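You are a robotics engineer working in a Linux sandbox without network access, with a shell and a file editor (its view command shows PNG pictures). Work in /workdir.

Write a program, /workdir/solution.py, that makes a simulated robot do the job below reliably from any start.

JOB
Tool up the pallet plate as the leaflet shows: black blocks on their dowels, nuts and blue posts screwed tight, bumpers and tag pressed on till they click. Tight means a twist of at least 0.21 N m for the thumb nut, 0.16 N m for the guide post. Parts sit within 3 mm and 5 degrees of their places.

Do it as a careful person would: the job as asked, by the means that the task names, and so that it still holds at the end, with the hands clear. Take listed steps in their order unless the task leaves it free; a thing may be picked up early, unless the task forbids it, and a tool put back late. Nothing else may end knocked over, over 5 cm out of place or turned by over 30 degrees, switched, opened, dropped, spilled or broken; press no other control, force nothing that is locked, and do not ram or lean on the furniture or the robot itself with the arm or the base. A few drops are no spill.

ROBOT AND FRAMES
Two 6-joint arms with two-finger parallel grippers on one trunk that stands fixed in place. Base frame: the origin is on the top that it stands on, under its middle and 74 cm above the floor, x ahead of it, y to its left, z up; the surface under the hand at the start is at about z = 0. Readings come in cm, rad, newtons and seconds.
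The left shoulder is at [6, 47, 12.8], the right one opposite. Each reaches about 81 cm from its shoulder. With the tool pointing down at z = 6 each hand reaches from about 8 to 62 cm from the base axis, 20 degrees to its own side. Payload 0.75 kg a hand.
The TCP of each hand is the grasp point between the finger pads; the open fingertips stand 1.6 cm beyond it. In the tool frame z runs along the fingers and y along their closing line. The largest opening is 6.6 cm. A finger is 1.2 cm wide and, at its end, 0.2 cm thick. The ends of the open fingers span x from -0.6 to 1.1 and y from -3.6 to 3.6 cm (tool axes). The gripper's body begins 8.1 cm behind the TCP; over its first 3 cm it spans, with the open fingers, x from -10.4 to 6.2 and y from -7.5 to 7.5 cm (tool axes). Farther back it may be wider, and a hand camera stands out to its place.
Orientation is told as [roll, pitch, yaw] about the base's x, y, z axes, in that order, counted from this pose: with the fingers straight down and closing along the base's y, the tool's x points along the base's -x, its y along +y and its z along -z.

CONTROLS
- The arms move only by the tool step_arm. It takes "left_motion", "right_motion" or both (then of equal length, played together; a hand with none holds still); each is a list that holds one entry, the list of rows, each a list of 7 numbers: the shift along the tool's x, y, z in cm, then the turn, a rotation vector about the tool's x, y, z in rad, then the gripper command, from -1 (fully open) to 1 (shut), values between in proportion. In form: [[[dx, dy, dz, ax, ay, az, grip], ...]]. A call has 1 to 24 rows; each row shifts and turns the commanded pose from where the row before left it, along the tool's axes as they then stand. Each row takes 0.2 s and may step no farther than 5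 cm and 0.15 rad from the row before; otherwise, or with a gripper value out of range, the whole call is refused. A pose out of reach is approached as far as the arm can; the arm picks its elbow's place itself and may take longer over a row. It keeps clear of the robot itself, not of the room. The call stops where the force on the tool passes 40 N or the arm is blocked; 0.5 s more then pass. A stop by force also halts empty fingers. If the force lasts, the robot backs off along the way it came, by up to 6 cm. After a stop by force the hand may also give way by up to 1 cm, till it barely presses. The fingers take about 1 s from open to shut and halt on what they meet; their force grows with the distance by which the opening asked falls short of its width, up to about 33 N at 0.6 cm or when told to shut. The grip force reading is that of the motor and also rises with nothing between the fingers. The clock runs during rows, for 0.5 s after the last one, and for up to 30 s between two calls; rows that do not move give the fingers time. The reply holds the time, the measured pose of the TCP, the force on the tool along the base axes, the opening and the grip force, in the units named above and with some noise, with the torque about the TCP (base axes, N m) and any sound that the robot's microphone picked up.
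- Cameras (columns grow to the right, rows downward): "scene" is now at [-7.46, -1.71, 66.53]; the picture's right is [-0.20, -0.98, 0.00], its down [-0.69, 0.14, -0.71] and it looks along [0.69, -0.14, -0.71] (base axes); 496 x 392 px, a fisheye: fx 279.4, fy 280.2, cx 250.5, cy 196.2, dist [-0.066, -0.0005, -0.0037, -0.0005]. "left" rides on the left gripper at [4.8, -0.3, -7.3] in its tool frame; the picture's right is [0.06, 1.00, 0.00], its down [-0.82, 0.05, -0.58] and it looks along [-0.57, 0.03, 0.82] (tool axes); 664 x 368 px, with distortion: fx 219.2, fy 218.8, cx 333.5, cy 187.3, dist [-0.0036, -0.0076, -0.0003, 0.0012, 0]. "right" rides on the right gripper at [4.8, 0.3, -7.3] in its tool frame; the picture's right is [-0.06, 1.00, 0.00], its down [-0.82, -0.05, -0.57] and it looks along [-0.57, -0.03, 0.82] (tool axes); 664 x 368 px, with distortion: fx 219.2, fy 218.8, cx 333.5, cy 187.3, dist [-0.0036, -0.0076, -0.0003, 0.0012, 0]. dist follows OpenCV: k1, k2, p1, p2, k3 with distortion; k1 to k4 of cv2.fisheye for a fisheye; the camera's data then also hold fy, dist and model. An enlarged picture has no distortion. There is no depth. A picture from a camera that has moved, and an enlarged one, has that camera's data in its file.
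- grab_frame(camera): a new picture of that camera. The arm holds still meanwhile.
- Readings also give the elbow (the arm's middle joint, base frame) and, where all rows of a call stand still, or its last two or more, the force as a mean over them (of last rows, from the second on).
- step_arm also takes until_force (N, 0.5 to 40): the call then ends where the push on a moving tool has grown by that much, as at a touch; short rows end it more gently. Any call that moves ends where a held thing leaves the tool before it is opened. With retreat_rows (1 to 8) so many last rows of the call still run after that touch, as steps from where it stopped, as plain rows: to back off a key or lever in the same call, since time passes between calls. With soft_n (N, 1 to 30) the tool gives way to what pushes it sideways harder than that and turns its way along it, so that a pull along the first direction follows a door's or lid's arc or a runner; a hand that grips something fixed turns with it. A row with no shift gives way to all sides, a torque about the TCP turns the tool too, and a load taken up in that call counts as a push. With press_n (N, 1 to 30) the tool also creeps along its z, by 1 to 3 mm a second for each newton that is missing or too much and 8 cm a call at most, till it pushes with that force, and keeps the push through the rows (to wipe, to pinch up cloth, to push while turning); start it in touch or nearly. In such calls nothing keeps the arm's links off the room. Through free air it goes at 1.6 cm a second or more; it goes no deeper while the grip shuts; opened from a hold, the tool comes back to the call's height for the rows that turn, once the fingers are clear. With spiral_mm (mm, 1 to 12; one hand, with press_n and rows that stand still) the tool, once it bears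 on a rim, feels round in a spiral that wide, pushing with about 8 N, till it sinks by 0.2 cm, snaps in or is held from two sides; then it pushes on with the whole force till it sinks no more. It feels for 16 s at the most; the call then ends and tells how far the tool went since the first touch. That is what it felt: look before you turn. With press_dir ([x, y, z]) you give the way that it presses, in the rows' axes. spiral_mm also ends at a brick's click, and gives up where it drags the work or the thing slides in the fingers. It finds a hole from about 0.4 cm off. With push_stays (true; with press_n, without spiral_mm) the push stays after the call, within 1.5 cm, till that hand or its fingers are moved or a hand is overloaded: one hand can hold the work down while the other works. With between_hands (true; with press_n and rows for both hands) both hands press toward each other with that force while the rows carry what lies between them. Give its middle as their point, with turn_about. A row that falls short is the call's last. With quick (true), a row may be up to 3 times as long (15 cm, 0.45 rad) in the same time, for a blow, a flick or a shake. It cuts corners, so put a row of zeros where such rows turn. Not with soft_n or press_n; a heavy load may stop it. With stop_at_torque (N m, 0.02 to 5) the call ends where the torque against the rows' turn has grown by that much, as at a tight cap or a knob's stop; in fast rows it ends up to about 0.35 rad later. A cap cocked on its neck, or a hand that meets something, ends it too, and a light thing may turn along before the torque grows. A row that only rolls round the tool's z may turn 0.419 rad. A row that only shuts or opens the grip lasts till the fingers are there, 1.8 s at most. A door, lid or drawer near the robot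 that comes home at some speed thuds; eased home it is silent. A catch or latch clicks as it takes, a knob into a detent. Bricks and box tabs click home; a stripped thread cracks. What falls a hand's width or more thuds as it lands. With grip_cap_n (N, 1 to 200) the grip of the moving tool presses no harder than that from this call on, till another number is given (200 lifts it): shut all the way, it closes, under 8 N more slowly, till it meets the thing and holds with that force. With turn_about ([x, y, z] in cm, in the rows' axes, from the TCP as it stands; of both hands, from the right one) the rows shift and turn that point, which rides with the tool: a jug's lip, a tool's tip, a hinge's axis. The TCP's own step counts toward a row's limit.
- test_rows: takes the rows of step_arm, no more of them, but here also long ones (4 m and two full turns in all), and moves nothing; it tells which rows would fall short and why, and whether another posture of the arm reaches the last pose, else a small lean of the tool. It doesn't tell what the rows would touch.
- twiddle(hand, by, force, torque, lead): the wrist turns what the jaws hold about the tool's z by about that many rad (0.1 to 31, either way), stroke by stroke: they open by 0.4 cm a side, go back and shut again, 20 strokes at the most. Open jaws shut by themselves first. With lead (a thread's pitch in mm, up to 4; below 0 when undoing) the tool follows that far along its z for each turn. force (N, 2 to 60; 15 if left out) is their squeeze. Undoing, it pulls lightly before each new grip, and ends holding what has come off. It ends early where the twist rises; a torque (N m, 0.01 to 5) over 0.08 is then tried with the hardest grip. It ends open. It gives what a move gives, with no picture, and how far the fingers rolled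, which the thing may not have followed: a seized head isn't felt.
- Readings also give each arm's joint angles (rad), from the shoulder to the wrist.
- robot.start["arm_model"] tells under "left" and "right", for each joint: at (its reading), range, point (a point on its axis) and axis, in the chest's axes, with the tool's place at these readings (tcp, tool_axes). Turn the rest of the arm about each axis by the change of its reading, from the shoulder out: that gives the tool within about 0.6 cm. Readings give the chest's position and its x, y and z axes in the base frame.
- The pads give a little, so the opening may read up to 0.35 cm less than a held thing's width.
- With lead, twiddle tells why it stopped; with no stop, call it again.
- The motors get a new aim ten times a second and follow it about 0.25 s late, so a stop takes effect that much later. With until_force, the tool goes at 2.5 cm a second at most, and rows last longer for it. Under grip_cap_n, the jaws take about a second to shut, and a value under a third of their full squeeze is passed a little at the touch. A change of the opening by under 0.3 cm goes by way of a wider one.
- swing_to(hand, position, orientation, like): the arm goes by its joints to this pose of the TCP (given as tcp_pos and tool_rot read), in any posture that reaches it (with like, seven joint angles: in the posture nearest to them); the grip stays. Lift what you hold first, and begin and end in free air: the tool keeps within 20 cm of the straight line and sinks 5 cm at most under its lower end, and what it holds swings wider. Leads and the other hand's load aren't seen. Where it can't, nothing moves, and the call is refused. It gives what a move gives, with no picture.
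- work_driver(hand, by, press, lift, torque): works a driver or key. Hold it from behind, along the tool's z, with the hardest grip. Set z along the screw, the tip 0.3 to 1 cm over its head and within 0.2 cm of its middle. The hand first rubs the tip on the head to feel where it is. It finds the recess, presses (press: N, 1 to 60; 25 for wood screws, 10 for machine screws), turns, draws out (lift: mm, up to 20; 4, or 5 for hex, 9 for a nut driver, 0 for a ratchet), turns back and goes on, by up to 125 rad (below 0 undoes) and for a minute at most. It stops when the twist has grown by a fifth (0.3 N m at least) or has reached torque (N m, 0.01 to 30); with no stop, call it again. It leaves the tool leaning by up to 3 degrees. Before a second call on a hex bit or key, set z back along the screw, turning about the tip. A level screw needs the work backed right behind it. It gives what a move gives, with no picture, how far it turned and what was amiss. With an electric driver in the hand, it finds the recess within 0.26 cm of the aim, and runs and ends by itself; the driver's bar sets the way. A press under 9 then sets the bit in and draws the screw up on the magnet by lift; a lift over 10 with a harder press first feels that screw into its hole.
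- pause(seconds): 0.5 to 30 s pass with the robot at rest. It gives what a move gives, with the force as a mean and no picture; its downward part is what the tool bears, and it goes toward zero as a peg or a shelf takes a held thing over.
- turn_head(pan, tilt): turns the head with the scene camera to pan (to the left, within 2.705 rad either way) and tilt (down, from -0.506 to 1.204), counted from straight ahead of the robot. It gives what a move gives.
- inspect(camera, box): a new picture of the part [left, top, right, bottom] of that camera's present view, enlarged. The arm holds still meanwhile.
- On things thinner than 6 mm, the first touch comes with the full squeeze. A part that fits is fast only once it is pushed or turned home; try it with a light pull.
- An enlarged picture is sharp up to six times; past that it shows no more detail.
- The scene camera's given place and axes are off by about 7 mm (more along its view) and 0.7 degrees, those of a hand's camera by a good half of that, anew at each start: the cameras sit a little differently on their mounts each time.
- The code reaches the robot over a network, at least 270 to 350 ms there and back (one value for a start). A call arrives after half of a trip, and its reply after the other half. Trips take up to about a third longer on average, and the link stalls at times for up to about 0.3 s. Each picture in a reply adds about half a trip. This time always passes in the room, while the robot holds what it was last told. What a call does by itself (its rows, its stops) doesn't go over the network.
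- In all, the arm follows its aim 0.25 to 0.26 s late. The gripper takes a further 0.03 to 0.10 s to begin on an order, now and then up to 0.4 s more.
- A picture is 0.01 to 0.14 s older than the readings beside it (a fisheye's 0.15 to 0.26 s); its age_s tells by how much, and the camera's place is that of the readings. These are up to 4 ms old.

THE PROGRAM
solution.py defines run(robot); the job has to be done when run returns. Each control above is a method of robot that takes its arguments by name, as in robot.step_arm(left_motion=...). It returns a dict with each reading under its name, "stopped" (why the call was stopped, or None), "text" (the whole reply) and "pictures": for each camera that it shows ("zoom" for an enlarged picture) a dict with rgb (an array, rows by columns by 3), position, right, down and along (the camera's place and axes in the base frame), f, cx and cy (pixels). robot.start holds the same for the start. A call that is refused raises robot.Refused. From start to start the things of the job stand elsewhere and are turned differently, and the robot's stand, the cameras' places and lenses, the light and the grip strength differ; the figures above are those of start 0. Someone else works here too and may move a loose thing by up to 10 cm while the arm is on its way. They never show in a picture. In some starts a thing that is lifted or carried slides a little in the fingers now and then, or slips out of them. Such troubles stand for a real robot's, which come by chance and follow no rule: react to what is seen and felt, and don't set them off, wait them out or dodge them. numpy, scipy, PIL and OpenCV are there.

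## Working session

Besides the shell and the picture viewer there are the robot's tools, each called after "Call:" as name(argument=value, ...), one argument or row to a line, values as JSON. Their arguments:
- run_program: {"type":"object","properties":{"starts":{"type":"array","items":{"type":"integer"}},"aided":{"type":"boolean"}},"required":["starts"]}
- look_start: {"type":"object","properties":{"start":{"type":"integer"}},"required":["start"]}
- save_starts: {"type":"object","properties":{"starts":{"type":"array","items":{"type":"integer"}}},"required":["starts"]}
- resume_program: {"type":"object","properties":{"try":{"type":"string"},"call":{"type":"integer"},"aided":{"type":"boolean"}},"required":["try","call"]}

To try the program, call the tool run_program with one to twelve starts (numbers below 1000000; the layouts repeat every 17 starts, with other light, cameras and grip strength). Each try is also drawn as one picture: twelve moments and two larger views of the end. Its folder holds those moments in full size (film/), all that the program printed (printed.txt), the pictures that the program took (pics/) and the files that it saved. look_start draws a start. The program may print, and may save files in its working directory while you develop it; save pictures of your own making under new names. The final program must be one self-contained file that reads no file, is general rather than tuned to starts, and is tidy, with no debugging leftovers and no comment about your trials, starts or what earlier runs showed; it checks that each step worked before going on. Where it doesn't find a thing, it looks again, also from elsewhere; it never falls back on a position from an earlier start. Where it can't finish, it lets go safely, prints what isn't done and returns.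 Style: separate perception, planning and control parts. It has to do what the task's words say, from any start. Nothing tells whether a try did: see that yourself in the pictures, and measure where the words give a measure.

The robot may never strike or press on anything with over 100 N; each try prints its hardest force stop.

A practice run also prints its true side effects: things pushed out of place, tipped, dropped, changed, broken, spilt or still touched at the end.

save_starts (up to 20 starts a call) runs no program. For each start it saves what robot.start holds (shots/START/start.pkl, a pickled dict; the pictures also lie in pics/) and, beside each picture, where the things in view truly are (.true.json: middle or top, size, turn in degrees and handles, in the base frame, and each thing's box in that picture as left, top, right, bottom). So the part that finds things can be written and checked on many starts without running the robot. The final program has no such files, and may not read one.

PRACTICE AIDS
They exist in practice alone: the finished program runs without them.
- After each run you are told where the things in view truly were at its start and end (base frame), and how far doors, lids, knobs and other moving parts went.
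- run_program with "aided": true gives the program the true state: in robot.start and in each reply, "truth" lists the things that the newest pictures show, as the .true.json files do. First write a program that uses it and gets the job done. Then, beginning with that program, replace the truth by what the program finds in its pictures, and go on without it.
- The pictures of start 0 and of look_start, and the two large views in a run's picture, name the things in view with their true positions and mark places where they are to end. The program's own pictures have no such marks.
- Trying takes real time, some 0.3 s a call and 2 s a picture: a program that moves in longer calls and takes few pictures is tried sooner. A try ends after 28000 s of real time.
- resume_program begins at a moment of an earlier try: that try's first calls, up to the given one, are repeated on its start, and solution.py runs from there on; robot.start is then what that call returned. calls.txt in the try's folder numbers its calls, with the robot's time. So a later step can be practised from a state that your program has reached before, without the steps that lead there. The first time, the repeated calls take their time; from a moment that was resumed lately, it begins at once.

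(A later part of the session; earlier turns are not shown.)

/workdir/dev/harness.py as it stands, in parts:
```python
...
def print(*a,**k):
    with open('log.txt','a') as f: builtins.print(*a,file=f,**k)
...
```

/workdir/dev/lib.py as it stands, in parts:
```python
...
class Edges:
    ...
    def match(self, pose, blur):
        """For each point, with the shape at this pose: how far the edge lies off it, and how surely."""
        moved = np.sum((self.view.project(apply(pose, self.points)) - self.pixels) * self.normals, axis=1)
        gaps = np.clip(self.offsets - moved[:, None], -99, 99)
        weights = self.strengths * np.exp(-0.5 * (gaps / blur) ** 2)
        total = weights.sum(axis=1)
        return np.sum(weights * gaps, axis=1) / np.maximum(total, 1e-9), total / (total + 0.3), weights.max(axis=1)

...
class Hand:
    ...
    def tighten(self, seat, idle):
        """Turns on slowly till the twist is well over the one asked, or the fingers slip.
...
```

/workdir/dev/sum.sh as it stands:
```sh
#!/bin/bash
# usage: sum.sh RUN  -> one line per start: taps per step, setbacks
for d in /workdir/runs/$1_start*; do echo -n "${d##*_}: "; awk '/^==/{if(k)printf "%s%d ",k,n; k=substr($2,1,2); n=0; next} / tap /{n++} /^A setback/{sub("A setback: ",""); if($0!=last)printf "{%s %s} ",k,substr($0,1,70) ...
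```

Call:
run_program(
  starts=[38,12,8,11,0,1,5,16,9,2],
  aided=true,
)

```text
start 38: the program ran to its end; ended at 718 s after 442 calls; force stops 0; side effects: none; picture: runs/027_start38/film.png
truly, at the start (base frame, cm): long nest bar middle [22.1, 35.2, 1.1], turned 0.0 degrees; locating pin middle [47.2, 40.0, 2.2], turned 149.0 degrees; low stop block middle [9.7, -1.4, 1.8], turned -167.0 degrees; short nest bar middle [23.5, 51.2, 1.1], turned -122.0 degrees; locating pin middle [47.6, 35.7, 2.2], turned -56.0 degrees; low stop block middle [17.0, -21.6, 1.8], turned 55.0 degrees; tall rest block middle [26.2, -39.0, 4.8], turned 92.0 degrees; thumb nut middle [43.2, 25.5, 0.8], turned -156.0 degrees; thumb nut middle [33.1, 54.6, 0.8], turned 135.0 degrees; guide post middle [37.5, -20.4, 7.7], turned -90.0 degrees; guide post middle [37.5, -27.6, 7.7], turned -90.0 degrees; corner bumper middle [44.2, -32.9, 1.0], turned 93.0 degrees; corner bumper middle [20.0, -31.9, 1.0], turned -138.0 degrees; corner bumper middle [24.6, -26.2, 1.0], turned 126.0 degrees; corner bumper middle [11.9, -36.5, 1.0], turned -12.0 degrees; data tag middle [42.1, 50.7, 0.6], turned 29.0 degrees
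truly, at the end (base frame, cm): long nest bar middle [22.1, 35.2, 1.1], turned 0.0 degrees; locating pin middle [47.2, 40.0, 2.2], turned 149.0 degrees; low stop block middle [9.7, -1.4, 1.8], turned -167.0 degrees; short nest bar middle [23.5, 51.2, 1.1], turned -122.0 degrees; locating pin middle [47.6, 35.7, 2.2], turned -56.0 degrees; low stop block middle [17.0, -21.6, 1.8], turned 55.0 degrees; tall rest block middle [0.5, -17.6, 4.8], turned -179.0 degrees; thumb nut middle [43.2, 25.5, 0.8], turned -156.0 degrees; thumb nut middle [33.1, 54.6, 0.8], turned 135.0 degrees; guide post middle [37.5, -20.4, 7.7], turned -90.0 degrees; guide post middle [37.5, -27.6, 7.7], turned -90.0 degrees; corner bumper middle [21.1, 22.4, 2.2], turned 167.0 degrees; corner bumper middle [37.9, -12.4, 2.2], turned 161.0 degrees; corner bumper middle [37.9, 22.4, 2.2], turned 170.0 degrees; corner bumper middle [11.9, -36.5, 1.0], turned -12.0 degrees; data tag middle [21.6, 5.3, 1.8], turned -151.0 degrees

start 12: the program ran to its end; ended at 2319 s after 1182 calls; force stops 0; side effects: none; picture: runs/027_start12/film.png
truly, at the start (base frame, cm): long nest bar middle [54.4, 27.2, 1.1], turned -170.0 degrees; locating pin middle [43.2, 5.9, 2.2], turned 58.0 degrees; low stop block middle [22.3, -28.7, 1.8], turned -129.0 degrees; short nest bar middle [24.5, 34.5, 1.1], turned 8.0 degrees; locating pin middle [26.6, 20.2, 2.2], turned -38.0 degrees; low stop block middle [52.9, -41.6, 1.8], turned 163.0 degrees; tall rest block middle [6.7, -8.9, 4.8], turned 157.0 degrees; thumb nut middle [31.6, 19.1, 0.8], turned -162.0 degrees; thumb nut middle [36.9, 43.8, 0.8], turned -174.0 degrees; guide post middle [37.5, -30.4, 7.7], turned -90.0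 degrees; guide post middle [37.5, -37.6, 7.7], turned -90.0 degrees; corner bumper middle [17.8, -43.4, 1.0], turned 87.0 degrees; corner bumper middle [20.2, -39.0, 1.0], turned 81.0 degrees; corner bumper middle [26.1, -43.1, 1.0], turned 177.0 degrees; corner bumper middle [43.4, -25.0, 1.0], turned -178.0 degrees; data tag middle [2.6, 10.8, 0.6], turned 66.0 degrees
truly, at the end (base frame, cm): long nest bar middle [29.5, 7.2, 2.3], turned -90.0 degrees; locating pin middle [33.9, -0.2, 4.0], turned 122.0 degrees; low stop block middle [37.1, -15.5, 3.0], turned -90.0 degrees; short nest bar middle [29.5, -0.2, 2.3], turned -90.0 degrees; locating pin middle [24.1, 7.2, 4.0], turned -64.0 degrees; low stop block middle [21.9, -15.5, 3.0], turned -90.0 degrees; tall rest block middle [29.5, -17.5, 6.0], turned -180.0 degrees; thumb nut middle [29.5, -0.2, 4.1], turned 147.0 degrees; thumb nut middle [29.5, 7.2, 4.1], turned -96.0 degrees; guide post middle [26.2, -8.5, 8.1], turned -106.0 degrees; guide post middle [32.8, -8.5, 8.1], turned 24.0 degrees; corner bumper middle [21.1, -22.4, 2.2], turned -17.0 degrees; corner bumper middle [21.1, 12.4, 2.2], turned -26.0 degrees; corner bumper middle [37.9, 12.4, 2.2], turned -140.0 degrees; corner bumper middle [37.9, -22.4, 2.2], turned 151.0 degrees; data tag middle [21.6, -4.7, 1.8], turned -175.0 degrees

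start 8: the program ran to its end; ended at 2038 s after 1033 calls; force stops 0; side effects: none; picture: runs/027_start8/film.png
truly, at the start (base frame, cm): long nest bar middle [4.8, 15.0, 1.1], turned -72.0 degrees; locating pin middle [47.1, 10.8, 2.2], turned -6.0 degrees; low stop block middle [37.2, -44.6, 1.8], turned 48.0 degrees; short nest bar middle [43.6, 33.0, 1.1], turned 10.0 degrees; locating pin middle [21.6, 25.8, 2.2], turned -12.0 degrees; low stop block middle [39.9, -33.7, 1.8], turned 44.0 degrees; tall rest block middle [39.1, -23.2, 4.8], turned 94.0 degrees; thumb nut middle [3.4, -9.8, 0.8], turned 29.0 degrees; thumb nut middle [10.9, 35.6, 0.8], turned 23.0 degrees; guide post middle [32.5, -30.4, 7.7], turned -90.0 degrees; guide post middle [32.5, -37.6, 7.7], turned -90.0 degrees; corner bumper middle [20.6, -27.5, 1.0], turned 83.0 degrees; corner bumper middle [39.1, -14.8, 1.0], turned -48.0 degrees; corner bumper middle [30.5, -51.1, 1.0], turned 43.0 degrees; corner bumper middle [5.8, -30.3, 1.0], turned 115.0 degrees; data tag middle [10.0, 25.1, 0.6], turned -132.0 degrees
truly, at the end (base frame, cm): long nest bar middle [24.5, 7.2, 2.3], turned -90.0 degrees; locating pin middle [28.9, -0.1, 4.0], turned -97.0 degrees; low stop block middle [16.9, -15.5, 3.0], turned -90.0 degrees; short nest bar middle [24.5, -0.2, 2.3], turned -90.0 degrees; locating pin middle [19.0, 7.2, 4.0], turned -122.0 degrees; low stop block middle [32.1, -15.5, 3.0], turned 90.0 degrees; tall rest block middle [24.5, -17.5, 6.0], turned 0.0 degrees; thumb nut middle [24.5, 7.2, 4.1], turned -64.0 degrees; thumb nut middle [24.5, -0.2, 4.1], turned -104.0 degrees; guide post middle [21.2, -8.5, 8.1], turned 31.0 degrees; guide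 post middle [27.8, -8.5, 8.1], turned -115.0 degrees; corner bumper middle [32.9, -22.4, 2.2], turned 24.0 degrees; corner bumper middle [16.1, -22.4, 2.2], turned 27.0 degrees; corner bumper middle [32.9, 12.4, 2.2], turned 29.0 degrees; corner bumper middle [16.1, 12.4, 2.2], turned -79.0 degrees; data tag middle [16.6, -4.7, 1.8], turned -167.0 degrees

start 11: the program ran to its end; ended at 1503 s after 850 calls; force stops 0; side effects: none; picture: runs/027_start11/film.png
truly, at the start (base frame, cm): long nest bar middle [6.2, 30.3, 1.1], turned 49.0 degrees; locating pin middle [21.5, 51.0, 2.2], turned -143.0 degrees; low stop block middle [14.4, -1.4, 1.8], turned -158.0 degrees; short nest bar middle [32.1, 53.5, 1.1], turned 55.0 degrees; locating pin middle [42.7, 5.2, 2.2], turned -123.0 degrees; low stop block middle [27.9, -47.8, 1.8], turned -140.0 degrees; tall rest block middle [55.8, -29.6, 4.8], turned 47.0 degrees; thumb nut middle [47.5, 34.6, 0.8], turned 143.0 degrees; thumb nut middle [21.0, 45.2, 0.8], turned -20.0 degrees; guide post middle [37.5, -20.4, 7.7], turned -90.0 degrees; guide post middle [37.5, -27.6, 7.7], turned -90.0 degrees; corner bumper middle [19.2, -19.6, 1.0], turned -142.0 degrees; corner bumper middle [43.4, -29.8, 1.0], turned 59.0 degrees; corner bumper middle [13.9, -36.7, 1.0], turned 88.0 degrees; corner bumper middle [15.1, -11.7, 1.0], turned -37.0 degrees; data tag middle [29.0, 40.0, 0.6], turned -81.0 degrees
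truly, at the end (base frame, cm): long nest bar middle [29.5, 17.3, 2.3], turned -91.0 degrees; locating pin middle [24.0, 17.3, 4.0], turned -144.0 degrees; low stop block middle [21.9, -5.5, 3.0], turned -90.0 degrees; short nest bar middle [29.5, 9.8, 2.3], turned -90.0 degrees; locating pin middle [33.9, 9.8, 4.0], turned -167.0 degrees; low stop block middle [37.1, -5.5, 3.0], turned -89.0 degrees; tall rest block middle [31.9, -9.8, 3.7], turned -173.0 degrees; thumb nut middle [29.5, 17.2, 4.1], turned 47.0 degrees; thumb nut middle [29.5, 9.8, 4.1], turned -71.0 degrees; guide post middle [6.3, -20.1, 6.9], turned 105.0 degrees; guide post middle [37.5, -27.6, 7.7], turned -90.0 degrees; corner bumper middle [21.1, 22.4, 2.2], turned 120.0 degrees; corner bumper middle [37.9, -12.4, 2.2], turned 162.0 degrees; corner bumper middle [21.1, -12.4, 2.2], turned -58.0 degrees; corner bumper middle [37.9, 22.4, 2.2], turned -38.0 degrees; data tag middle [21.6, 5.3, 1.8], turned 115.0 degrees

start 0: the program ran to its end; ended at 1980 s after 978 calls; force stops 0; side effects: none; picture: runs/027_start0/film.png
truly, at the start (base frame, cm): long nest bar middle [11.1, -3.2, 1.1], turned -165.0 degrees; locating pin middle [11.9, 34.6, 2.2], turned 131.0 degrees; low stop block middle [19.8, -51.9, 1.8], turned 21.0 degrees; short nest bar middle [24.2, 27.8, 1.1], turned -94.0 degrees; locating pin middle [50.7, 19.7, 2.2], turned -44.0 degrees; low stop block middle [29.0, -49.3, 1.8], turned -167.0 degrees; tall rest block middle [14.8, -19.4, 4.8], turned 83.0 degrees; thumb nut middle [13.6, 21.6, 0.8], turned 3.0 degrees; thumb nut middle [32.7, 37.8, 0.8], turned 32.0 degrees; guide post middle [37.5, -30.4, 7.7], turned -90.0 degrees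; guide post middle [37.5, -37.6, 7.7], turned -90.0 degrees; corner bumper middle [26.0, -36.5, 1.0], turned 146.0 degrees; corner bumper middle [20.8, -28.0, 1.0], turned -56.0 degrees; corner bumper middle [29.4, -27.1, 1.0], turned -55.0 degrees; data tag middle [41.1, 36.3, 0.6], turned 96.0 degrees; leaflet middle [52.8, -5.3, 13.3], turned -97.0 degrees
truly, at the end (base frame, cm): long nest bar middle [29.5, 7.2, 2.3], turned -90.0 degrees; locating pin middle [33.9, -0.1, 4.0], turned -139.0 degrees; low stop block middle [19.8, -51.9, 1.8], turned 21.0 degrees; short nest bar middle [29.5, -0.1, 2.3], turned -90.0 degrees; locating pin middle [24.0, 7.2, 4.0], turned 145.0 degrees; low stop block middle [6.7, 20.2, 1.2], turned 14.0 degrees; tall rest block middle [14.8, -19.4, 4.8], turned 83.0 degrees; thumb nut middle [29.5, 7.2, 4.1], turned -36.0 degrees; thumb nut middle [29.5, -0.2, 4.1], turned -9.0 degrees; guide post middle [37.5, -30.4, 7.7], turned -90.0 degrees; guide post middle [37.5, -37.6, 7.7], turned -90.0 degrees; corner bumper middle [37.9, 12.4, 2.2], turned 12.0 degrees; corner bumper middle [37.9, -22.4, 2.2], turned 65.0 degrees; corner bumper middle [21.1, -22.4, 2.2], turned 125.0 degrees; corner bumper middle [21.1, 12.4, 2.2], turned 59.0 degrees; data tag middle [21.6, -4.7, 1.8], turned 83.0 degrees

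start 1: the program ran to its end; ended at 1233 s after 738 calls; force stops 0; side effects: none; picture: runs/027_start1/film.png
truly, at the start (base frame, cm): long nest bar middle [19.2, 24.6, 1.1], turned -65.0 degrees; locating pin middle [36.1, 23.2, 2.2], turned -65.0 degrees; low stop block middle [11.9, -18.5, 1.8], turned -125.0 degrees; short nest bar middle [29.4, 37.5, 1.1], turned 148.0 degrees; low stop block middle [29.3, -33.2, 1.8], turned 109.0 degrees; tall rest block middle [20.0, -40.9, 4.8], turned -156.0 degrees; thumb nut middle [11.6, 7.5, 0.8], turned 0.0 degrees; thumb nut middle [51.6, 39.1, 0.8], turned 62.0 degrees; guide post middle [37.5, -25.4, 7.7], turned -90.0 degrees; guide post middle [37.5, -32.6, 7.7], turned -90.0 degrees; corner bumper middle [17.3, -27.5, 1.0], turned -74.0 degrees; corner bumper middle [43.9, -21.0, 1.0], turned 145.0 degrees; corner bumper middle [7.4, -25.5, 1.0], turned -155.0 degrees; corner bumper middle [46.0, -36.6, 1.0], turned 24.0 degrees; data tag middle [19.2, 38.0, 0.6], turned -39.0 degrees; leaflet middle [58.6, 1.4, 13.3], turned -93.0 degrees
truly, at the end (base frame, cm): long nest bar middle [29.5, 12.2, 2.3], turned -90.0 degrees; locating pin middle [10.3, 13.7, 0.7], turned -90.0 degrees; low stop block middle [11.9, -18.5, 1.8], turned -125.0 degrees; short nest bar middle [29.5, 4.8, 2.3], turned -90.0 degrees; locating pin middle [16.0, 5.8, 2.2], turned 138.0 degrees; low stop block middle [29.3, -33.2, 1.8], turned 109.0 degrees; tall rest block middle [20.0, -40.9, 4.8], turned -156.0 degrees; thumb nut middle [29.5, 4.8, 4.1], turned -32.0 degrees; thumb nut middle [29.5, 12.2, 4.1], turned 23.0 degrees; guide post middle [37.5, -25.4, 7.7], turned -90.0 degrees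; guide post middle [37.5, -32.6, 7.7], turned -90.0 degrees; corner bumper middle [37.9, -17.4, 2.2], turned 33.0 degrees; corner bumper middle [21.1, -17.4, 2.2], turned 10.0 degrees; corner bumper middle [37.9, 17.4, 2.2], turned 130.0 degrees; corner bumper middle [21.1, 17.4, 2.2], turned -52.0 degrees; data tag middle [21.6, 0.3, 1.8], turned 104.0 degrees

start 5: the program ran to its end; ended at 1681 s after 905 calls; force stops 0; side effects: none; picture: runs/027_start5/film.png
truly, at the start (base frame, cm): long nest bar middle [6.5, 14.7, 1.1], turned 94.0 degrees; locating pin middle [43.4, 17.9, 2.2], turned 127.0 degrees; low stop block middle [10.1, -11.9, 1.8], turned -147.0 degrees; short nest bar middle [16.5, 34.7, 1.1], turned -137.0 degrees; locating pin middle [24.8, 29.9, 2.2], turned -108.0 degrees; low stop block middle [42.3, -9.2, 1.8], turned -10.0 degrees; tall rest block middle [51.8, -34.8, 4.8], turned -71.0 degrees; thumb nut middle [26.4, 48.1, 0.8], turned 75.0 degrees; thumb nut middle [49.4, 44.3, 0.8], turned -61.0 degrees; guide post middle [37.5, -20.4, 7.7], turned -90.0 degrees; guide post middle [37.5, -27.6, 7.7], turned -90.0 degrees; corner bumper middle [20.9, -36.4, 1.0], turned 66.0 degrees; corner bumper middle [25.9, -42.4, 1.0], turned 37.0 degrees; corner bumper middle [37.4, -34.5, 1.0], turned -169.0 degrees; corner bumper middle [43.7, -49.3, 1.0], turned 66.0 degrees; data tag middle [47.6, 30.0, 0.6], turned 5.0 degrees
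truly, at the end (base frame, cm): long nest bar middle [29.5, 17.2, 2.3], turned -90.0 degrees; locating pin middle [43.4, 17.9, 2.2], turned 127.0 degrees; low stop block middle [10.1, -11.9, 1.8], turned -147.0 degrees; short nest bar middle [29.5, 9.8, 2.3], turned -90.0 degrees; locating pin middle [24.8, 29.9, 2.2], turned -108.0 degrees; low stop block middle [42.3, -9.2, 1.8], turned -10.0 degrees; tall rest block middle [51.8, -34.8, 4.8], turned -71.0 degrees; thumb nut middle [29.5, 17.2, 4.1], turned -23.0 degrees; thumb nut middle [29.5, 9.8, 4.1], turned -67.0 degrees; guide post middle [37.5, -20.4, 7.7], turned -90.0 degrees; guide post middle [37.5, -27.6, 7.7], turned -90.0 degrees; corner bumper middle [37.9, -12.4, 2.2], turned 68.0 degrees; corner bumper middle [21.1, -12.4, 2.2], turned 162.0 degrees; corner bumper middle [21.1, 22.4, 2.2], turned -26.0 degrees; data tag middle [21.6, 5.3, 1.8], turned 79.0 degrees; stock box middle [66.0, 52.6, 9.0], turned -87.0 degrees

start 16: the program ran to its end; ended at 1931 s after 1056 calls; force stops 0; side effects: none; picture: runs/027_start16/film.png
truly, at the start (base frame, cm): long nest bar middle [43.0, 15.1, 1.1], turned 178.0 degrees; low stop block middle [20.6, -46.2, 1.8], turned -63.0 degrees; short nest bar middle [14.5, 30.4, 1.1], turned 49.0 degrees; locating pin middle [33.4, 58.8, 2.2], turned 103.0 degrees; low stop block middle [15.4, -9.6, 1.8], turned -174.0 degrees; tall rest block middle [49.3, -28.3, 4.8], turned 5.0 degrees; thumb nut middle [32.5, 29.8, 0.8], turned -123.0 degrees; thumb nut middle [28.4, 55.0, 0.8], turned 114.0 degrees; guide post middle [37.5, -20.4, 7.7], turned -90.0 degrees; guide post middle [37.5, -27.6, 7.7], turned -90.0 degrees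; corner bumper middle [0.4, -10.1, 1.0], turned -78.0 degrees; corner bumper middle [48.2, -36.5, 1.0], turned -146.0 degrees; corner bumper middle [23.8, -21.2, 1.0], turned -38.0 degrees; corner bumper middle [31.8, -23.2, 1.0], turned 8.0 degrees; data tag middle [31.0, 44.6, 0.6], turned 179.0 degrees; leaflet middle [61.0, 4.6, 13.3], turned -91.0 degrees
truly, at the end (base frame, cm): long nest bar middle [29.5, 17.2, 2.3], turned -90.0 degrees; low stop block middle [21.9, -5.5, 3.0], turned 90.0 degrees; short nest bar middle [29.5, 9.8, 2.3], turned -90.0 degrees; locating pin middle [33.9, 9.8, 4.0], turned -142.0 degrees; low stop block middle [37.1, -5.5, 3.0], turned -89.0 degrees; tall rest block middle [29.5, -7.5, 6.0], turned 0.0 degrees; thumb nut middle [29.5, 9.8, 4.1], turned -158.0 degrees; thumb nut middle [29.5, 17.2, 4.1], turned -8.0 degrees; guide post middle [32.8, 1.5, 8.1], turned -99.0 degrees; guide post middle [26.2, 1.5, 8.1], turned 35.0 degrees; corner bumper middle [37.9, -12.4, 2.2], turned 56.0 degrees; corner bumper middle [21.1, 22.4, 2.2], turned -172.0 degrees; corner bumper middle [37.9, 22.4, 2.2], turned -79.0 degrees; corner bumper middle [21.1, -12.4, 2.2], turned 114.0 degrees; data tag middle [21.6, 5.3, 1.8], turned 0.0 degrees; stock box middle [66.0, 52.6, 9.0], turned -87.0 degrees

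start 9: the program ran to its end; ended at 1036 s after 614 calls; force stops 0; side effects: none; picture: runs/027_start9/film.png
truly, at the start (base frame, cm): long nest bar middle [40.3, 47.6, 1.1], turned -96.0 degrees; locating pin middle [43.3, 32.4, 2.2], turned 124.0 degrees; low stop block middle [47.2, -30.6, 1.8], turned -73.0 degrees; short nest bar middle [8.1, 30.1, 1.1], turned -73.0 degrees; locating pin middle [46.0, -3.4, 2.2], turned 77.0 degrees; low stop block middle [8.7, -33.9, 1.8], turned 16.0 degrees; tall rest block middle [12.5, -19.6, 4.8], turned -18.0 degrees; thumb nut middle [49.1, 38.6, 0.8], turned 42.0 degrees; thumb nut middle [24.2, 21.3, 0.8], turned 12.0 degrees; guide post middle [37.5, -30.4, 7.7], turned -90.0 degrees; guide post middle [37.5, -37.6, 7.7], turned -90.0 degrees; corner bumper middle [22.8, -34.3, 1.0], turned 142.0 degrees; corner bumper middle [27.9, -57.9, 1.0], turned -176.0 degrees; corner bumper middle [16.2, -38.1, 1.0], turned -42.0 degrees; corner bumper middle [17.9, -30.7, 1.0], turned 50.0 degrees; data tag middle [16.1, 37.9, 0.6], turned -122.0 degrees
truly, at the end (base frame, cm): long nest bar middle [29.5, 7.2, 2.3], turned -90.0 degrees; locating pin middle [43.3, 32.4, 2.2], turned 124.0 degrees; low stop block middle [47.2, -30.6, 1.8], turned -73.0 degrees; short nest bar middle [29.5, -0.2, 2.3], turned -90.0 degrees; locating pin middle [46.0, -3.4, 2.2], turned 77.0 degrees; low stop block middle [8.7, -33.9, 1.8], turned 16.0 degrees; tall rest block middle [12.5, -19.6, 4.8], turned -18.0 degrees; thumb nut middle [49.1, 38.6, 0.8], turned 42.0 degrees; thumb nut middle [28.7, 10.6, 2.3], turned -22.0 degrees; guide post middle [37.5, -30.4, 7.7], turned -90.0 degrees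; guide post middle [37.5, -37.6, 7.7], turned -90.0 degrees; corner bumper middle [21.1, 12.4, 2.2], turned 38.0 degrees; corner bumper middle [37.9, 12.4, 2.2], turned -177.0 degrees; corner bumper middle [21.1, -22.4, 2.2], turned -178.0 degrees; corner bumper middle [37.9, -22.4, 2.2], turned 50.0 degrees; data tag middle [21.6, -4.7, 1.8], turned 102.0 degrees

start 2: the program ran to its end; ended at 1476 s after 808 calls; force stops 0; side effects: none; picture: runs/027_start2/film.png
truly, at the start (base frame, cm): long nest bar middle [21.4, 35.7, 1.1], turned -124.0 degrees; locating pin middle [36.8, 40.8, 2.2], turned 89.0 degrees; low stop block middle [39.0, -44.0, 1.8], turned -88.0 degrees; short nest bar middle [48.0, 41.5, 1.1], turned 81.0 degrees; locating pin middle [2.2, 17.7, 2.2], turned 54.0 degrees; low stop block middle [13.7, -33.7, 1.8], turned 161.0 degrees; tall rest block middle [12.8, -23.6, 4.8], turned -17.0 degrees; thumb nut middle [36.4, 49.2, 0.8], turned 60.0 degrees; thumb nut middle [40.0, 17.9, 0.8], turned -180.0 degrees; guide post middle [32.5, -20.4, 7.7], turned -90.0 degrees; guide post middle [32.5, -27.6, 7.7], turned -90.0 degrees; corner bumper middle [22.4, -22.3, 1.0], turned 114.0 degrees; corner bumper middle [39.7, -28.3, 1.0], turned 175.0 degrees; corner bumper middle [28.5, -46.4, 1.0], turned -63.0 degrees; corner bumper middle [39.1, -2.1, 1.0], turned -74.0 degrees; data tag middle [23.5, 46.3, 0.6], turned 19.0 degrees
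truly, at the end (base frame, cm): long nest bar middle [24.5, 17.2, 2.3], turned -90.0 degrees; locating pin middle [28.9, 9.9, 4.0], turned 57.0 degrees; low stop block middle [32.1, -5.5, 3.0], turned -90.0 degrees; short nest bar middle [24.5, 9.8, 2.3], turned -90.0 degrees; low stop block middle [16.9, -5.5, 3.0], turned -90.0 degrees; tall rest block middle [25.7, -5.6, 3.7], turned -179.0 degrees; thumb nut middle [24.5, 17.2, 4.1], turned -53.0 degrees; thumb nut middle [24.5, 9.8, 4.1], turned -83.0 degrees; guide post middle [0.8, -19.2, 6.9], turned 105.0 degrees; guide post middle [32.5, -27.6, 7.7], turned -90.0 degrees; corner bumper middle [16.1, -12.4, 2.2], turned -125.0 degrees; corner bumper middle [32.9, -12.4, 2.2], turned -155.0 degrees; corner bumper middle [16.1, 22.4, 2.2], turned 159.0 degrees; corner bumper middle [32.9, 22.4, 2.2], turned -104.0 degrees; data tag middle [16.6, 5.3, 1.8], turned 157.0 degrees; stock box middle [61.0, 52.6, 9.0], turned -87.0 degrees
```

```bash
cd /workdir; dev/sum.sh 027 | sed "s/UNDONE \[.*\]/UNDONE../" | cut -c1-900; cat > dev/lg.sh <<'EOF'
#!/bin/bash
# usage: lg.sh RUN_startS  -> the log of the last step, terse
awk '/^==/{b=""} {b=b"\n"$0} END{print b}' /workdir/runs/$1/log.txt | grep -vE "^ +(sink|\?|track|grasp)|#[0-9]+ (held|plate|target|examine)|every row is in reach" | sed 's/np.float64//g; s/array//g' | cut -c1-${3:-200} | head -${2:-40}
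EOF
chmod +x dev/lg.sh; dev/lg.sh 027_start38 45
```

```text
start0: {ta it has left the fingers.} <['tag']> ta1 bu1 bu1 bu1 bu1 {lo it is not where it was seen.} <['long> lo11 sh1 nu1 nu1 pi1 pi1 {lo it has left the fingers.} <['low> <['low> {lo there is no free spot for it.} {.} {.} {.} {.} {.} {.} {.} {.} {.} {.} <thud> lo0 | UNDONE.. t 1979.7 cpu 1045
start1: <['bumper']> {ta it has left the fingers.} ta1 {bu it is not where it was seen.} <['bumper']> bu1 bu1 bu1 bu1 lo2 sh1 nu1 nu1 {pi it has left the fingers.} {pi a pose is out of reach.} {.} {.} {.} {.} {.} {.} {.} {.} {.} {.} pi0 | UNDONE.. t 1232.7 cpu 183
start11: <['bumper',> ta1 <pop> bu1 {bu it is not where it was seen.} <['bumper']> bu1 bu1 bu1 lo1 sh1 nu1 nu1 {pi it has left the fingers.} <['pin']> pi1 pi1 {.} lo1 lo1 {.} <['tall> <['tall> <clear> <clear> {ta no hand can take it.} <clear> {.} <clear> {.} <clear> {.} <clear> {.} <clear> {.} <clear> {.} <clear> {.} <clear> {.} ta0 | UNDONE.. t 1503.1 cpu 230
start12: ta1 bu1 bu1 bu1 bu1 {lo it has left the fingers.} <['long> lo1 sh1 {nu the fingers have not closed on it.} <['nut']> {nu it has left the fingers.} <['nut']> nu1 nu1 {.} pi1 {pi it is not where it was seen.} <['pin']> pi2 lo1 lo1 ta2 {po it has left the fingers.} <['post']> {po something is in the way where it was to be set down.} {.} {.} po1 po1 | UNDONE.. t 2318.6 cpu 376
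start16: ta1 {bu it has left the fingers.} <['bumper']> bu1 <pop> bu1 bu1 bu1 lo1 sh1 {.} <['nut']> nu1 nu1 {.} <['pin']> pi1 pi1 lo7 lo1 ta1 {.} po1 po2 | UNDONE.. t 1931.0 cpu 269
start2: {ta it has left the fingers.} ta1 bu1 bu1 bu1 bu1 lo1 sh1 nu1 nu1 {.} <['pin']> pi1 pi1 lo1 lo1 {ta the arm was stopped (right hand): the held thing left the tool; the co} <clear> <clear> {ta no hand can take it.} <clear> {.} <clear> {.} <clear> {.} <clear> {.} <clear> {.} <clear> {.} <clear> {.} <clear> {.} ta0 | UNDONE.. t 1475.5 cpu 245
start38: ta1 bu1 bu1 bu1 {bu the fingers do not get down to it.} {.} {.} {.} <clear> {bu it is harder to get at than it seemed.} <clear> {bu no hand can take it.} {bu the fingers do not get down to it.} {.} {.} {.} bu0 | UNDONE.. t 718.2 cpu 125
start5: <thud> {ta it has left the fingers.} ta1 {.} <['bumper']> bu1 bu2 bu1 bu1 lo1 sh1 {.} <['nut']> nu1 {nu the arm was stopped in row 5 (left hand): the held thing left the tool} {.} {.} {.} {.} {.} {.} {.} {.} {.} nu1 | UNDONE.. t 1680.5 cpu 243
start8: <['low> {ta it has left the fingers.} ta1 bu1 bu1 bu1 bu1 lo1 sh1 <thud> {.} <['nut']> nu1 nu1 {.} pi1 pi1 {.} <['low> lo1 <clear> lo1 ta1 po1 po1 | UNDONE.. t 2037.9 cpu 330
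start9: ta1 {bu it is not where it was seen.} <['bumper']> bu1 bu1 bu1 bu2 lo1 sh1 {nu it has left the fingers.} <['nut']> {nu a pose is out of reach.} {.} {.} {.} {.} {.} {.} {.} {.} {.} {.} nu0 | UNDONE.. t 1036.1 cpu 170

== bumper [ 21.377 -12.742   1.2  ] t 405.2
   fetch bumper [((0, 0), ([ 11.9, -36.7,   0. ]))] 0.12 0.33
  #51 measure bumper score 0.89 n 164 moved [ 0.4  0.9 -1.3] [ 0.1 -0.1 -0. ]
   plan right bumper [ 12.  -36.6  -0.1] 0.12 0.19 [ 0.27  0.46  2.09 -0.16  0.27  1.04] barred 0
  #52 measure bumper score 0.89 n 170 moved [-0.8 -1.9  1.9] [ 0.1 -0.2  0. ]
   [266 step_arm t=422.3]  right hand out of reach, approached as far as the arm can: row 3 (row 3: the arm would meet the robot's body; short by 0.8 cm and 0.0 rad)
   REFUSED swing_to it found no way there; nothing moved
   [268 step_arm t=425.0]  right hand out of reach, approached as far as the arm can: row 2 (row 2: the arm would meet the robot's body; short by 0.3 cm and 0.0 rad)
   [269 step_arm t=426.1]  right hand out of reach, approached as far as the arm can: row 1 (row 1: the arm would meet the robot's body; short by 0.3 cm and 0.017 rad)
   [271 step_arm t=428.3]  right hand out of reach, approached as far as the arm can: row 1 (row 1: the arm would meet the robot's body; short by 0.3 cm and 0.017 rad)
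   [272 step_arm t=429.3]  right hand out of reach, approached as far as the arm can: row 1 (row 1: the arm would meet the robot's body; short by 0.3 cm and 0.017 rad)
   [274 step_arm t=431.4]  right hand out of reach, approached as far as the arm can: row 1 (row 1: the arm would meet the robot's body; short by 0.3 cm and 0.017 rad)
A setback: the fingers do not get down to it.
   fetch bumper [((0, 0), ([ 12. , -36.8,   0.1]))] -0.97 -0.83
  #54 measure bumper score 0.89 n 158 moved [ 0.3  0.8 -1.8] [ 0.1 -0.   0. ]
   plan right bumper [ 12.  -36.5  -0.1] -0.97 -0.8 [ 0.27  0.46  2.09 -0.16  0.27  1.04] barred 0
  #55 measure bumper score 0.95 n 165 moved [-0.4 -2.1  1.5] [-0.  -0.1 -0. ]
   REFUSED swing_to it found no way there; nothing moved
A setback: the fingers do not get down to it.
   fetch bumper [((0, 0), ([ 11.9, -36.7,   0. ]))] -1.38 -1.1
  #57 measure bumper score 0.85 n 164 moved [-0.3 -0.3 -1.1] [ 0.   0.1 -0. ]
   [293 test_rows t=None]  right hand would fall short: row 11, 12, 13 (row 11: the arm would meet the robot's body; short by 0.5 cm and 0.0 rad; no clear posture reaches the last pose from here; it d
   plan right bumper [ 12.  -36.6  -0.1] -1.38 -1.39 [-0.22  0.82  2.02 -0.68  0.52  1.74] barred 1
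  #58 measure bumper score 0.79 n 178 moved [ 0.1 -2.8  1.3] [-0.1 -0.1  0. ]
   REFUSED swing_to it found no way there; nothing moved
A setback: the fingers do not get down to it.
   fetch bumper [((0, 0), ([ 12. , -36.9,   0. ]))] -1.81 -1.53
  #60 measure bumper score 0.81 n 170 moved [ 0.4 -0.6 -1.2] [-0.1 -0.1  0. ]
   plan right bumper [ 12.  -36.7  -0.1] -1.81 -1.54 [ 0.    0.05  2.08 -0.35 -0.35 -1.54] barred 1
  #61 measure bumper score 0.69 n 196 moved [-0.1 -0.7  1.6] [ 0.1 -0.1 -0. ]
   REFUSED swing_to it found no way there; nothing moved
A setback: the fingers do not get down to it.
   fetch bumper [((0, 0), ([ 12. , -36.8,   0.1]))] -1.92 -1.71
   clear way
  #63 measure tall block score 0.75 n 290 moved [0.  0.1 0.1] [ 0.3 -0.4 -0.2]
   plan right tall block [ 26.4 -39.1   0. ] 2.03 2.03 [0.  0.  7.2 0.  0.  0. ] barred 0
  #64 measure tall block score 0.66 n 316 moved [-1.6 -1.9  0.6] [ 0.3  0.1 -0.2]
   fetch bumper [((0, 0), ([ 12. , -36.4,   0.1]))] -1.12 -0.91
  #68 measure bumper score 0.85 n 164 moved [ 0.7  0.3 -1.8] [ 0.  -0.1 -0. ]
   [351 test_rows t=None]  right hand would fall short: row 9, 10, 11, 12, 13 (row 9: the arm would meet the robot's body; short by 0.6 cm and 0.0 rad; no clear posture reaches the last pose from here
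   [352 test_rows t=None]  right hand would fall short: row 11 (row 11: the arm would meet the robot's body; short by 1.1 cm and 0.0 rad; another posture of the arm reaches the last pose)
A setback: it is harder to get at than it seemed.
   fetch bumper [((0, 0), ([ 12. , -36.6,  -0.1]))] -1.93 -1.68
   clear way
```

```bash
cd /workdir; for s in 1 9 5 0; do echo "######## $s"; dev/lg.sh 027_start$s 26 190; done
```

```text
######## 1

== pin [24.377 12.605  1.83 ] t 929.1
   fetch pin [((0, 0), ([36.7, 23.3, -0. ])), ((0, 0), ([16.4,  6.3, -0. ]))] 2.05 2.05
  #111 measure pin score 0.62 n 249 moved [ 0.3 -0.2  0.6] [-0.1 -0.1 -0. ]
   plan left pin [36.6 23.4  0.1] 2.05 2.05 [-0.   -0.3   3.3   0.    0.   -1.57] barred 0
  #112 measure pin score 0.55 n 314 moved [-0.2  0.9  1.1] [-0.1 -0.   0. ]
DROP pin from [35.  21.1  3.6]
A setback: it has left the fingers.
   examined pin [((0, 1), (-2.3), 153, (0.36)), ((0, 1), (0.8), 129, (0.29)), ((0, 1), (-2.3), 53, (0.22)), ((0, 1), (0.8), 36, (0.24)), ((0, 1), (-2.3), -5, (0.14)), ((0, 1), (0.8), -25, (0
   fetch pin [((0, 1), ([34.7, 21.8, -0. ]))] -0.75 0.48
   relay
  #118 measure pin score 0.46 n 186 moved [ 0.7 -0.  -0.7] [-0.   0.   2.4]
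   plan left pin [34.7 21.8 -0.1] 0.48 0.41 [-1.4   0.    1.87  0.    0.    3.14] barred 0
  #119 measure pin score 0.39 n 246 moved [-0.2 -0.4  2.2] [-0.1  0.1 -0.3]
   fetch pin [((0, 1), ([11., 14.,  0.]))] 1.87 1.87
  #123 measure pin score 0.55 n 183 moved [-0.4 -0.5 -0.8] [0.  0.  1.2]
   plan left pin [11.  14.  -0.1] 1.87 1.86 [0.87 0.   1.57 0.   0.6  0.  ] barred 0
  #124 measure pin score 0.51 n 283 moved [ 1.9  1.5 -0.3] [0.  0.1 0.4]
A setback: a pose is out of reach.
A setback: a pose is out of reach.
A setback: a pose is out of reach.
A setback: a pose is out of reach.
A setback: a pose is out of reach.
A setback: a pose is out of reach.
A setback: a pose is out of reach.
A setback: a pose is out of reach.
######## 9

== nut [29.427  7.121  3.4  ] t 652.8
   fetch nut [((0, 0), ([49.4, 37.9, -0. ])), ((0, 0), ([24.1, 21.2, -0. ]))] 2.14 2.14
  #85 measure nut score 0.72 n 148 moved [0.3 0.1 0.2] [ 0.1  0.  -0. ]
   plan left nut [24.3 21.2  0. ] 2.14 2.14 [ 0.02 -0.04  1.95  0.    0.   -1.05] barred 0
  #86 measure nut score 0.65 n 172 moved [-0.7  1.2  2.2] [0.1 0.  0. ]
DROP nut from [29.5  7.8  6.9]
A setback: it has left the fingers.
   examined nut [((0, 1), (1.8), -64, (0.03)), ((0, 1), (0.3), -65, (0.1)), ((0, 1), (-1.5), -71, (0.03)), ((0, 1), (-3.0), -71, (0.1)), ((0, 0), (-0.0), -79, (0.01)), ((0, 0), (-0.0), -81, 
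   seek ['nut'] [] 709.9
   sought [] 728.5
   examined nut [((0, 1), (-1.6), -20, (0.02)), ((0, 0), (0.0), -54, (0.08)), ((0, 1), (-1.3), -74, (0.02)), ((0, 1), (1.8), -79, (0.08)), ((0, 1), (1.6), -114, (0.01)), ((0, 1), (1.6), -137
   examined nut [((0, 1), (3.1), -29, (0.1)), ((0, 0), (-0.0), -36, (0.08)), ((0, 1), (0.1), -48, (0.09)), ((0, 0), (0.5), -54, (0.08)), ((0, 1), (3.0), -63, (0.08)), ((0, 1), (2.7), -70, (0
   examined nut [((0, 1), (3.1), -18, (0.09)), ((0, 1), (-0.0), -22, (0.09)), ((0, 0), (2.6), -42, (0.09)), ((0, 1), (-0.0), -43, (0.14)), ((0, 1), (3.1), -56, (0.09)), ((0, 1), (2.0), -56, 
   examined nut [((0, 1), (1.7), 190, (0.61)), ((0, 1), (1.6), 187, (0.59)), ((0, 1), (1.6), 182, (0.59)), ((0, 0), (1.6), 181, (0.57)), ((0, 0), (2.1), 100, (0.42)), ((0, 0), (2.1), 98, (0.
   fetch nut [((0, 1), ([28.6, 11.5,  1.5]))] -0.06 -1.68
  #106 measure nut score 0.58 n 154 moved [-0.2 -0.2  2.6] [-0.1 -0.1  0. ]
   plan left nut [28.6 11.4  1.8] -0.06 -0.23 [1.24 0.   1.58 0.   1.   0.  ] barred 0
  #107 measure nut score 0.57 n 170 moved [-1.1  0.2 -0. ] [-0.1  1.3 -1.1]
A setback: a pose is out of reach.
A setback: a pose is out of reach.
A setback: a pose is out of reach.
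A setback: a pose is out of reach.
A setback: a pose is out of reach.
A setback: a pose is out of reach.
A setback: a pose is out of reach.
######## 5

== nut [30.38   9.147  3.4  ] t 1061.2
   fetch nut [((0, 0), ([51.1, 44.3, -0. ]))] 2.08 2.08
  #124 measure nut score 0.69 n 148 moved [ 0.5 -0.2 -1.2] [0.1 0.  0. ]
   plan left nut [50.1 43.8 -0.1] 2.08 2.08 [ 0.04 -0.04  1.95  0.    0.   -0.79] barred 0
  #125 measure nut score 0.54 n 172 moved [ 0.4 -0.4  1.2] [0.1 0.1 0. ]
   tap 0 aim [0. 0.] 0.0 touch [-0.4 -0.2] at [-0.3 -0.3  8.4]
   first stroke [ 0.4 -1.5  7.5] 0.17 [-4.6, 6.7, 0.1]
   stroke 2.85 [ 1.4 -1.8  6.8] [ 0.136 -0.008  1.487] 0.14 [3.2, -6.8, 0.6] 1123.8
   stroke 2.85 [ 1.4 -2.2  6.7] [0.245 0.012 1.61 ] 0.16 [1.8, -4.8, -1.4] 1135.2
   stroke 2.85 [ 0.4 -0.7  6.3] [ 0.217 -0.032  1.813] 0.18 [3.4, -9.6, -0.9] 1146.2
   stroke 2.85 [ 0.6 -1.3  6.1] [0.225 0.002 1.914] 0.17 [-0.1, 0.4, -2.2] 1157.3
   stroke 2.85 [ 0.3 -0.8  5.9] [ 0.205 -0.002  1.974] 0.17 [2.3, -8.0, -0.7] 1169.1
   stroke 2.85 [ 0.4 -0.8  6. ] [ 0.18  -0.003  2.004] 0.17 [3.2, -7.8, 0.0] 1179.8
   [648 step_arm t=1187.7]  stopped in row 5: the torque grew by the amount asked; RESET
   stroke -1.22 [ 2.2 -0.6  7.3] [0.178 0.006 2.025] -0.14 [0.2, -0.9, 2.4] 1187.7
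   tighten [ 0.    0.2   0.17  0.05 -0.19  0.21  0.26 -0.02  0.09  0.09 -0.13] idle 0.17 [-7.  -5.5  7.4] 2.43
   [668 step_arm t=1227.1]  stopped in row 5: the held thing left the tool; RESET
A setback: the arm was stopped in row 5 (left hand): the held thing left the tool; the commanded pose is now the measured one.
   examined nut [((0, 0), (-0.0), 215, (0.69)), ((0, 0), (-0.0), 214, (0.69)), ((0, 0), (0.5), 213, (0.7)), ((0, 0), (1.0), 207, (0.68)), ((0, 0), (1.0), 207, (0.68)), ((0, 0), (2.1), 183, (
   fetch nut [((0, 0), ([30.5,  9.3,  3.6]))] 0.68 0.68
  #135 measure nut score 0.70 n 154 moved [ 0.5 -0.4 -0.3] [0. 0. 0.]
   plan left nut [30.4  9.2  3.6] 0.68 0.65 [ 0.02 -0.04  1.95  0.    0.   -1.05] barred 0
  #136 measure nut score 0.62 n 172 moved [ 0.  -0.3  0.3] [0.  0.1 0. ]
   [694 step_arm t=1279.8]  stopped in row 5: the held thing left the tool; RESET
A setback: the arm was stopped in row 5 (left hand): the held thing left the tool; the commanded pose is now the measured one.
######## 0

== low block [ 37.838 -16.005   1.2  ] t 1317.8
   fetch low block [((0, 0), ([ 29.1, -50.1,   0. ])), ((0, 0), ([ 20. , -52.7,   0. ]))] 1.65 1.65
  #162 measure low block score 0.84 n 246 moved [ 0.2  0.2 -2.3] [-0.   0.1  0.1]
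   plan right low block [ 29.6 -49.8  -0.2] 1.65 1.6 [0.2 0.  2.4 0.  0.  0. ] barred 0
  #163 measure low block score 0.77 n 278 moved [ 0.8 -0.3  0.3] [-0.1 -0.2  0.1]
DROP low block from [ 37.7 -15.7   7.2]
A setback: it has left the fingers.
   examined low block [((1, 1), (3.0), -64, (0.01)), ((1, 1), (3.1), -73, (0.02)), ((1, 1), (-0.1), -91, (0.05)), ((1, 1), (3.1), -91, (0.05)), ((1, 1), (-0.1), -100, (0.03)), ((1, 1), (3.1)
   seek ['low block'] [] 1379.7
   sought [] 1388.0
   examined low block [((1, 1), (1.5), 181, (0.19)), ((1, 1), (-1.7), 178, (0.09)), ((1, 1), (-1.7), 169, (0.34)), ((1, 1), (-1.7), 166, (0.26)), ((1, 1), (-1.7), 151, (0.26)), ((1, 1), (-1.
   seek ['low block'] [] 1414.4
   sought [] 1473.7
   examined low block [((1, 1), (-1.7), 251, (0.44)), ((1, 1), (1.5), 217, (0.33)), ((1, 1), (1.5), 198, (0.38)), ((1, 1), (-1.7), 197, (0.37)), ((1, 1), (-1.7), 176, (0.34)), ((1, 1), (-1.7
   fetch low block [((1, 1), ([43. , -5.7,  1.2]))] -inf 0.74
   relay
  #189 measure low block score 0.85 n 196 moved [0.1 0.1 0.9] [ 0.  -0.1 -0.1]
   plan right low block [43.2 -5.6  1.3] 0.74 0.81 [0.   0.3  1.87 0.   0.   1.57] barred 0
  #190 measure low block score 0.78 n 222 moved [-0.4  0.2  1.3] [0.  0.1 0. ]
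   fetch low block [((1, 1), ([13. , -3.8,  0. ]))] 1.11 1.11
  #194 measure low block score 0.93 n 252 moved [-0.2  0.3 -1.4] [ 0.1 -0.  -0.2]
   plan right low block [13.  -3.8 -0.1] 1.11 1.09 [-0.84  0.    1.86 -0.85  0.    3.02] barred 0
  #195 measure low block score 0.59 n 310 moved [ 0.5 -1.  -0.7] [0.6 0.  0.1]
A setback: there is no free spot for it.
A setback: there is no free spot for it.
```

```bash
cd /workdir; awk '/^==/{b=""} {b=b"\n"$0} END{print b}' runs/027_start5/log.txt | head -32 | cut -c1-170 | grep -vE "track|fetch"; python3 - <<'EOF'
import re,glob
for f in sorted(glob.glob('/workdir/runs/027_*/log.txt')):
    out=[];k=''
    for l in open(f):
        if l.startswith('=='): k=l.split()[1]
        m=re.match(r' +(first stroke|stroke [-\d.]+|tighten.*idle [-\d.]+) \[ *([-\d.]+) +([-\d.]+) +([-\d.]+) *\]',l)
        if m:
            if m[1].startswith('first'): out.append('\n   '+k)
            out.append(('T' if m[1].startswith('t') else '')+m[4])
    print(f.split('/')[3],' '.join(out))
EOF
```

```text
== nut [30.38   9.147  3.4  ] t 1061.2
  #124 measure nut score 0.69 n 148 moved [ 0.5 -0.2 -1.2] [0.1 0.  0. ]
   [606 test_rows t=None]  every row is in reach
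   plan left nut [50.1 43.8 -0.1] 2.08 2.08 [ 0.04 -0.04  1.95  0.    0.   -0.79] barred 0
  #125 measure nut score 0.54 n 172 moved [ 0.4 -0.4  1.2] [0.1 0.1 0. ]
      sink [-0.7  1.3  6.6] [-0.1 -0.7  4.8] [-0.4 -0.1  1.9] [-1.   0.1 -0.9] F 2.7 t 1079.8
  #126 held nut score 0.68 n 134 moved [ 0.3 -0.2 -1.2] [0.6 0.9 0. ]
     grasp [0.018 0.013 1.954] [-1.2  0. ] 2.62
  #127 held nut score 0.60 n 135 moved [-0.2  0.2  0.3] [0.2 0.3 0. ]
     grasp [0.045 0.015 1.921] [-1.5 -0. ] 2.62
  #128 plate score 0.66 n 648 moved [-0.6  0.7 -0.1] [ 0.1  0.2 -0.1]
  #129 target score 0.65 n 94 moved [ 0. -0. -0.] [-0. -0. -0.]
      sink [ 0.1 -1.3 18.3] [ 0.5 -0.8 16.7] [-0.4 -0.1 13.3] [-0.4 -0.2 11.9] [-0.4 -0.3 11.8] F 10.7 t 1102.7
  #130 held nut score 0.64 n 133 moved [ 0.1 -0.  -0.3] [0.6 1.  0. ]
     grasp [0.037 0.02  1.956] [-2.7 -0. ] 2.62
   tap 0 aim [0. 0.] 0.0 touch [-0.4 -0.2] at [-0.3 -0.3  8.4]
   first stroke [ 0.4 -1.5  7.5] 0.17 [-4.6, 6.7, 0.1]
   stroke 2.85 [ 1.4 -1.8  6.8] [ 0.136 -0.008  1.487] 0.14 [3.2, -6.8, 0.6] 1123.8
   stroke 2.85 [ 1.4 -2.2  6.7] [0.245 0.012 1.61 ] 0.16 [1.8, -4.8, -1.4] 1135.2
   stroke 2.85 [ 0.4 -0.7  6.3] [ 0.217 -0.032  1.813] 0.18 [3.4, -9.6, -0.9] 1146.2
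   stroke 2.85 [ 0.6 -1.3  6.1] [0.225 0.002 1.914] 0.17 [-0.1, 0.4, -2.2] 1157.3
   stroke 2.85 [ 0.3 -0.8  5.9] [ 0.205 -0.002  1.974] 0.17 [2.3, -8.0, -0.7] 1169.1
   stroke 2.85 [ 0.4 -0.8  6. ] [ 0.18  -0.003  2.004] 0.17 [3.2, -7.8, 0.0] 1179.8
   [648 step_arm t=1187.7]  stopped in row 5: the torque grew by the amount asked; RESET
   stroke -1.22 [ 2.2 -0.6  7.3] [0.178 0.006 2.025] -0.14 [0.2, -0.9, 2.4] 1187.7
   tighten [ 0.    0.2   0.17  0.05 -0.19  0.21  0.26 -0.02  0.09  0.09 -0.13] idle 0.17 [-7.  -5.5  7.4] 2.43
   [668 step_arm t=1227.1]  stopped in row 5: the held thing left the tool; RESET
A setback: the arm was stopped in row 5 (left hand): the held thing left the tool; the commanded pose is now the measured one.
  #131 examine nut score 0.69 n 162 moved [ 0.  0. -0.] [ 0. -0. -0.]
027_start0 
   nut 7.6 6.8 5.5 4.2 3.5 2.7 2.3 2.5 T2.9 
   nut 8.1 7.3 6.8 5.8 5.1 4.5 3.7 3.5 T3.5
027_start1 
   nut 8. 7.1 5.7 4.6 3.6 3. 2.5 2.5 T2.8 
   nut 8.1 7. 5.9 5.1 4.3 3.6 2.8 2.8 T2.7
027_start11 
   nut 7.6 6.6 6.2 5.5 4.7 4.2 3.8 3.6 T3.6 
   nut 8. 6.8 6. 5.6 5.3 4.5 4.5 4.5 T4.4
027_start12 
   nut 8. 7. 6.1 5. 4.1 3.3 2.7 2.5 T2.6 T2.9 
   nut 8.2 7.9 7.6 7.3 6.8 6.5 5.7 5.6 T5.6 
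   post 5.8 4.9 4. 2.9 1.9 T2. 
   post 4.8 3.7 2.4 1.4 0.3 0.2 T0.2
027_start16 
   nut 7.6 6.5 5.4 5. 4.7 4.1 3.7 3.6 T3.7 
   nut 7.4 6.3 5.4 4.8 4.1 3.5 2.9 3.3 T3.3 
   post 5.4 4.2 3. 2.1 1. T1. 
   post 4. 3. 2.2 1. 0.3 T0.3
027_start2 
   nut 7.5 6.6 5.7 4.9 4.3 3.8 3.2 3.4 T3.1 
   nut 8.3 7.5 6.4 5.4 4.9 4.4 3.9 4. T3.9
027_start38 
027_start5 
   nut 7.7 7.1 6.3 5.6 5.3 4.8 4.5 4.8 T4.5 T4.4 
   nut 7.5 6.8 6.7 6.3 6.1 5.9 6. 7.3 T7.4
027_start8 
   nut 8.3 7. 5.8 4.9 3.8 2.8 1.7 1.7 T1.5 
   nut 7.1 6.5 5.8 5. 3.4 2.4 1.8 1.8 T1.8 
   post 5.2 4.3 3.4 2.7 1.8 T1.8 
   post 3.8 2.8 2.1 1.4 0.8 T0.8
027_start9 
```

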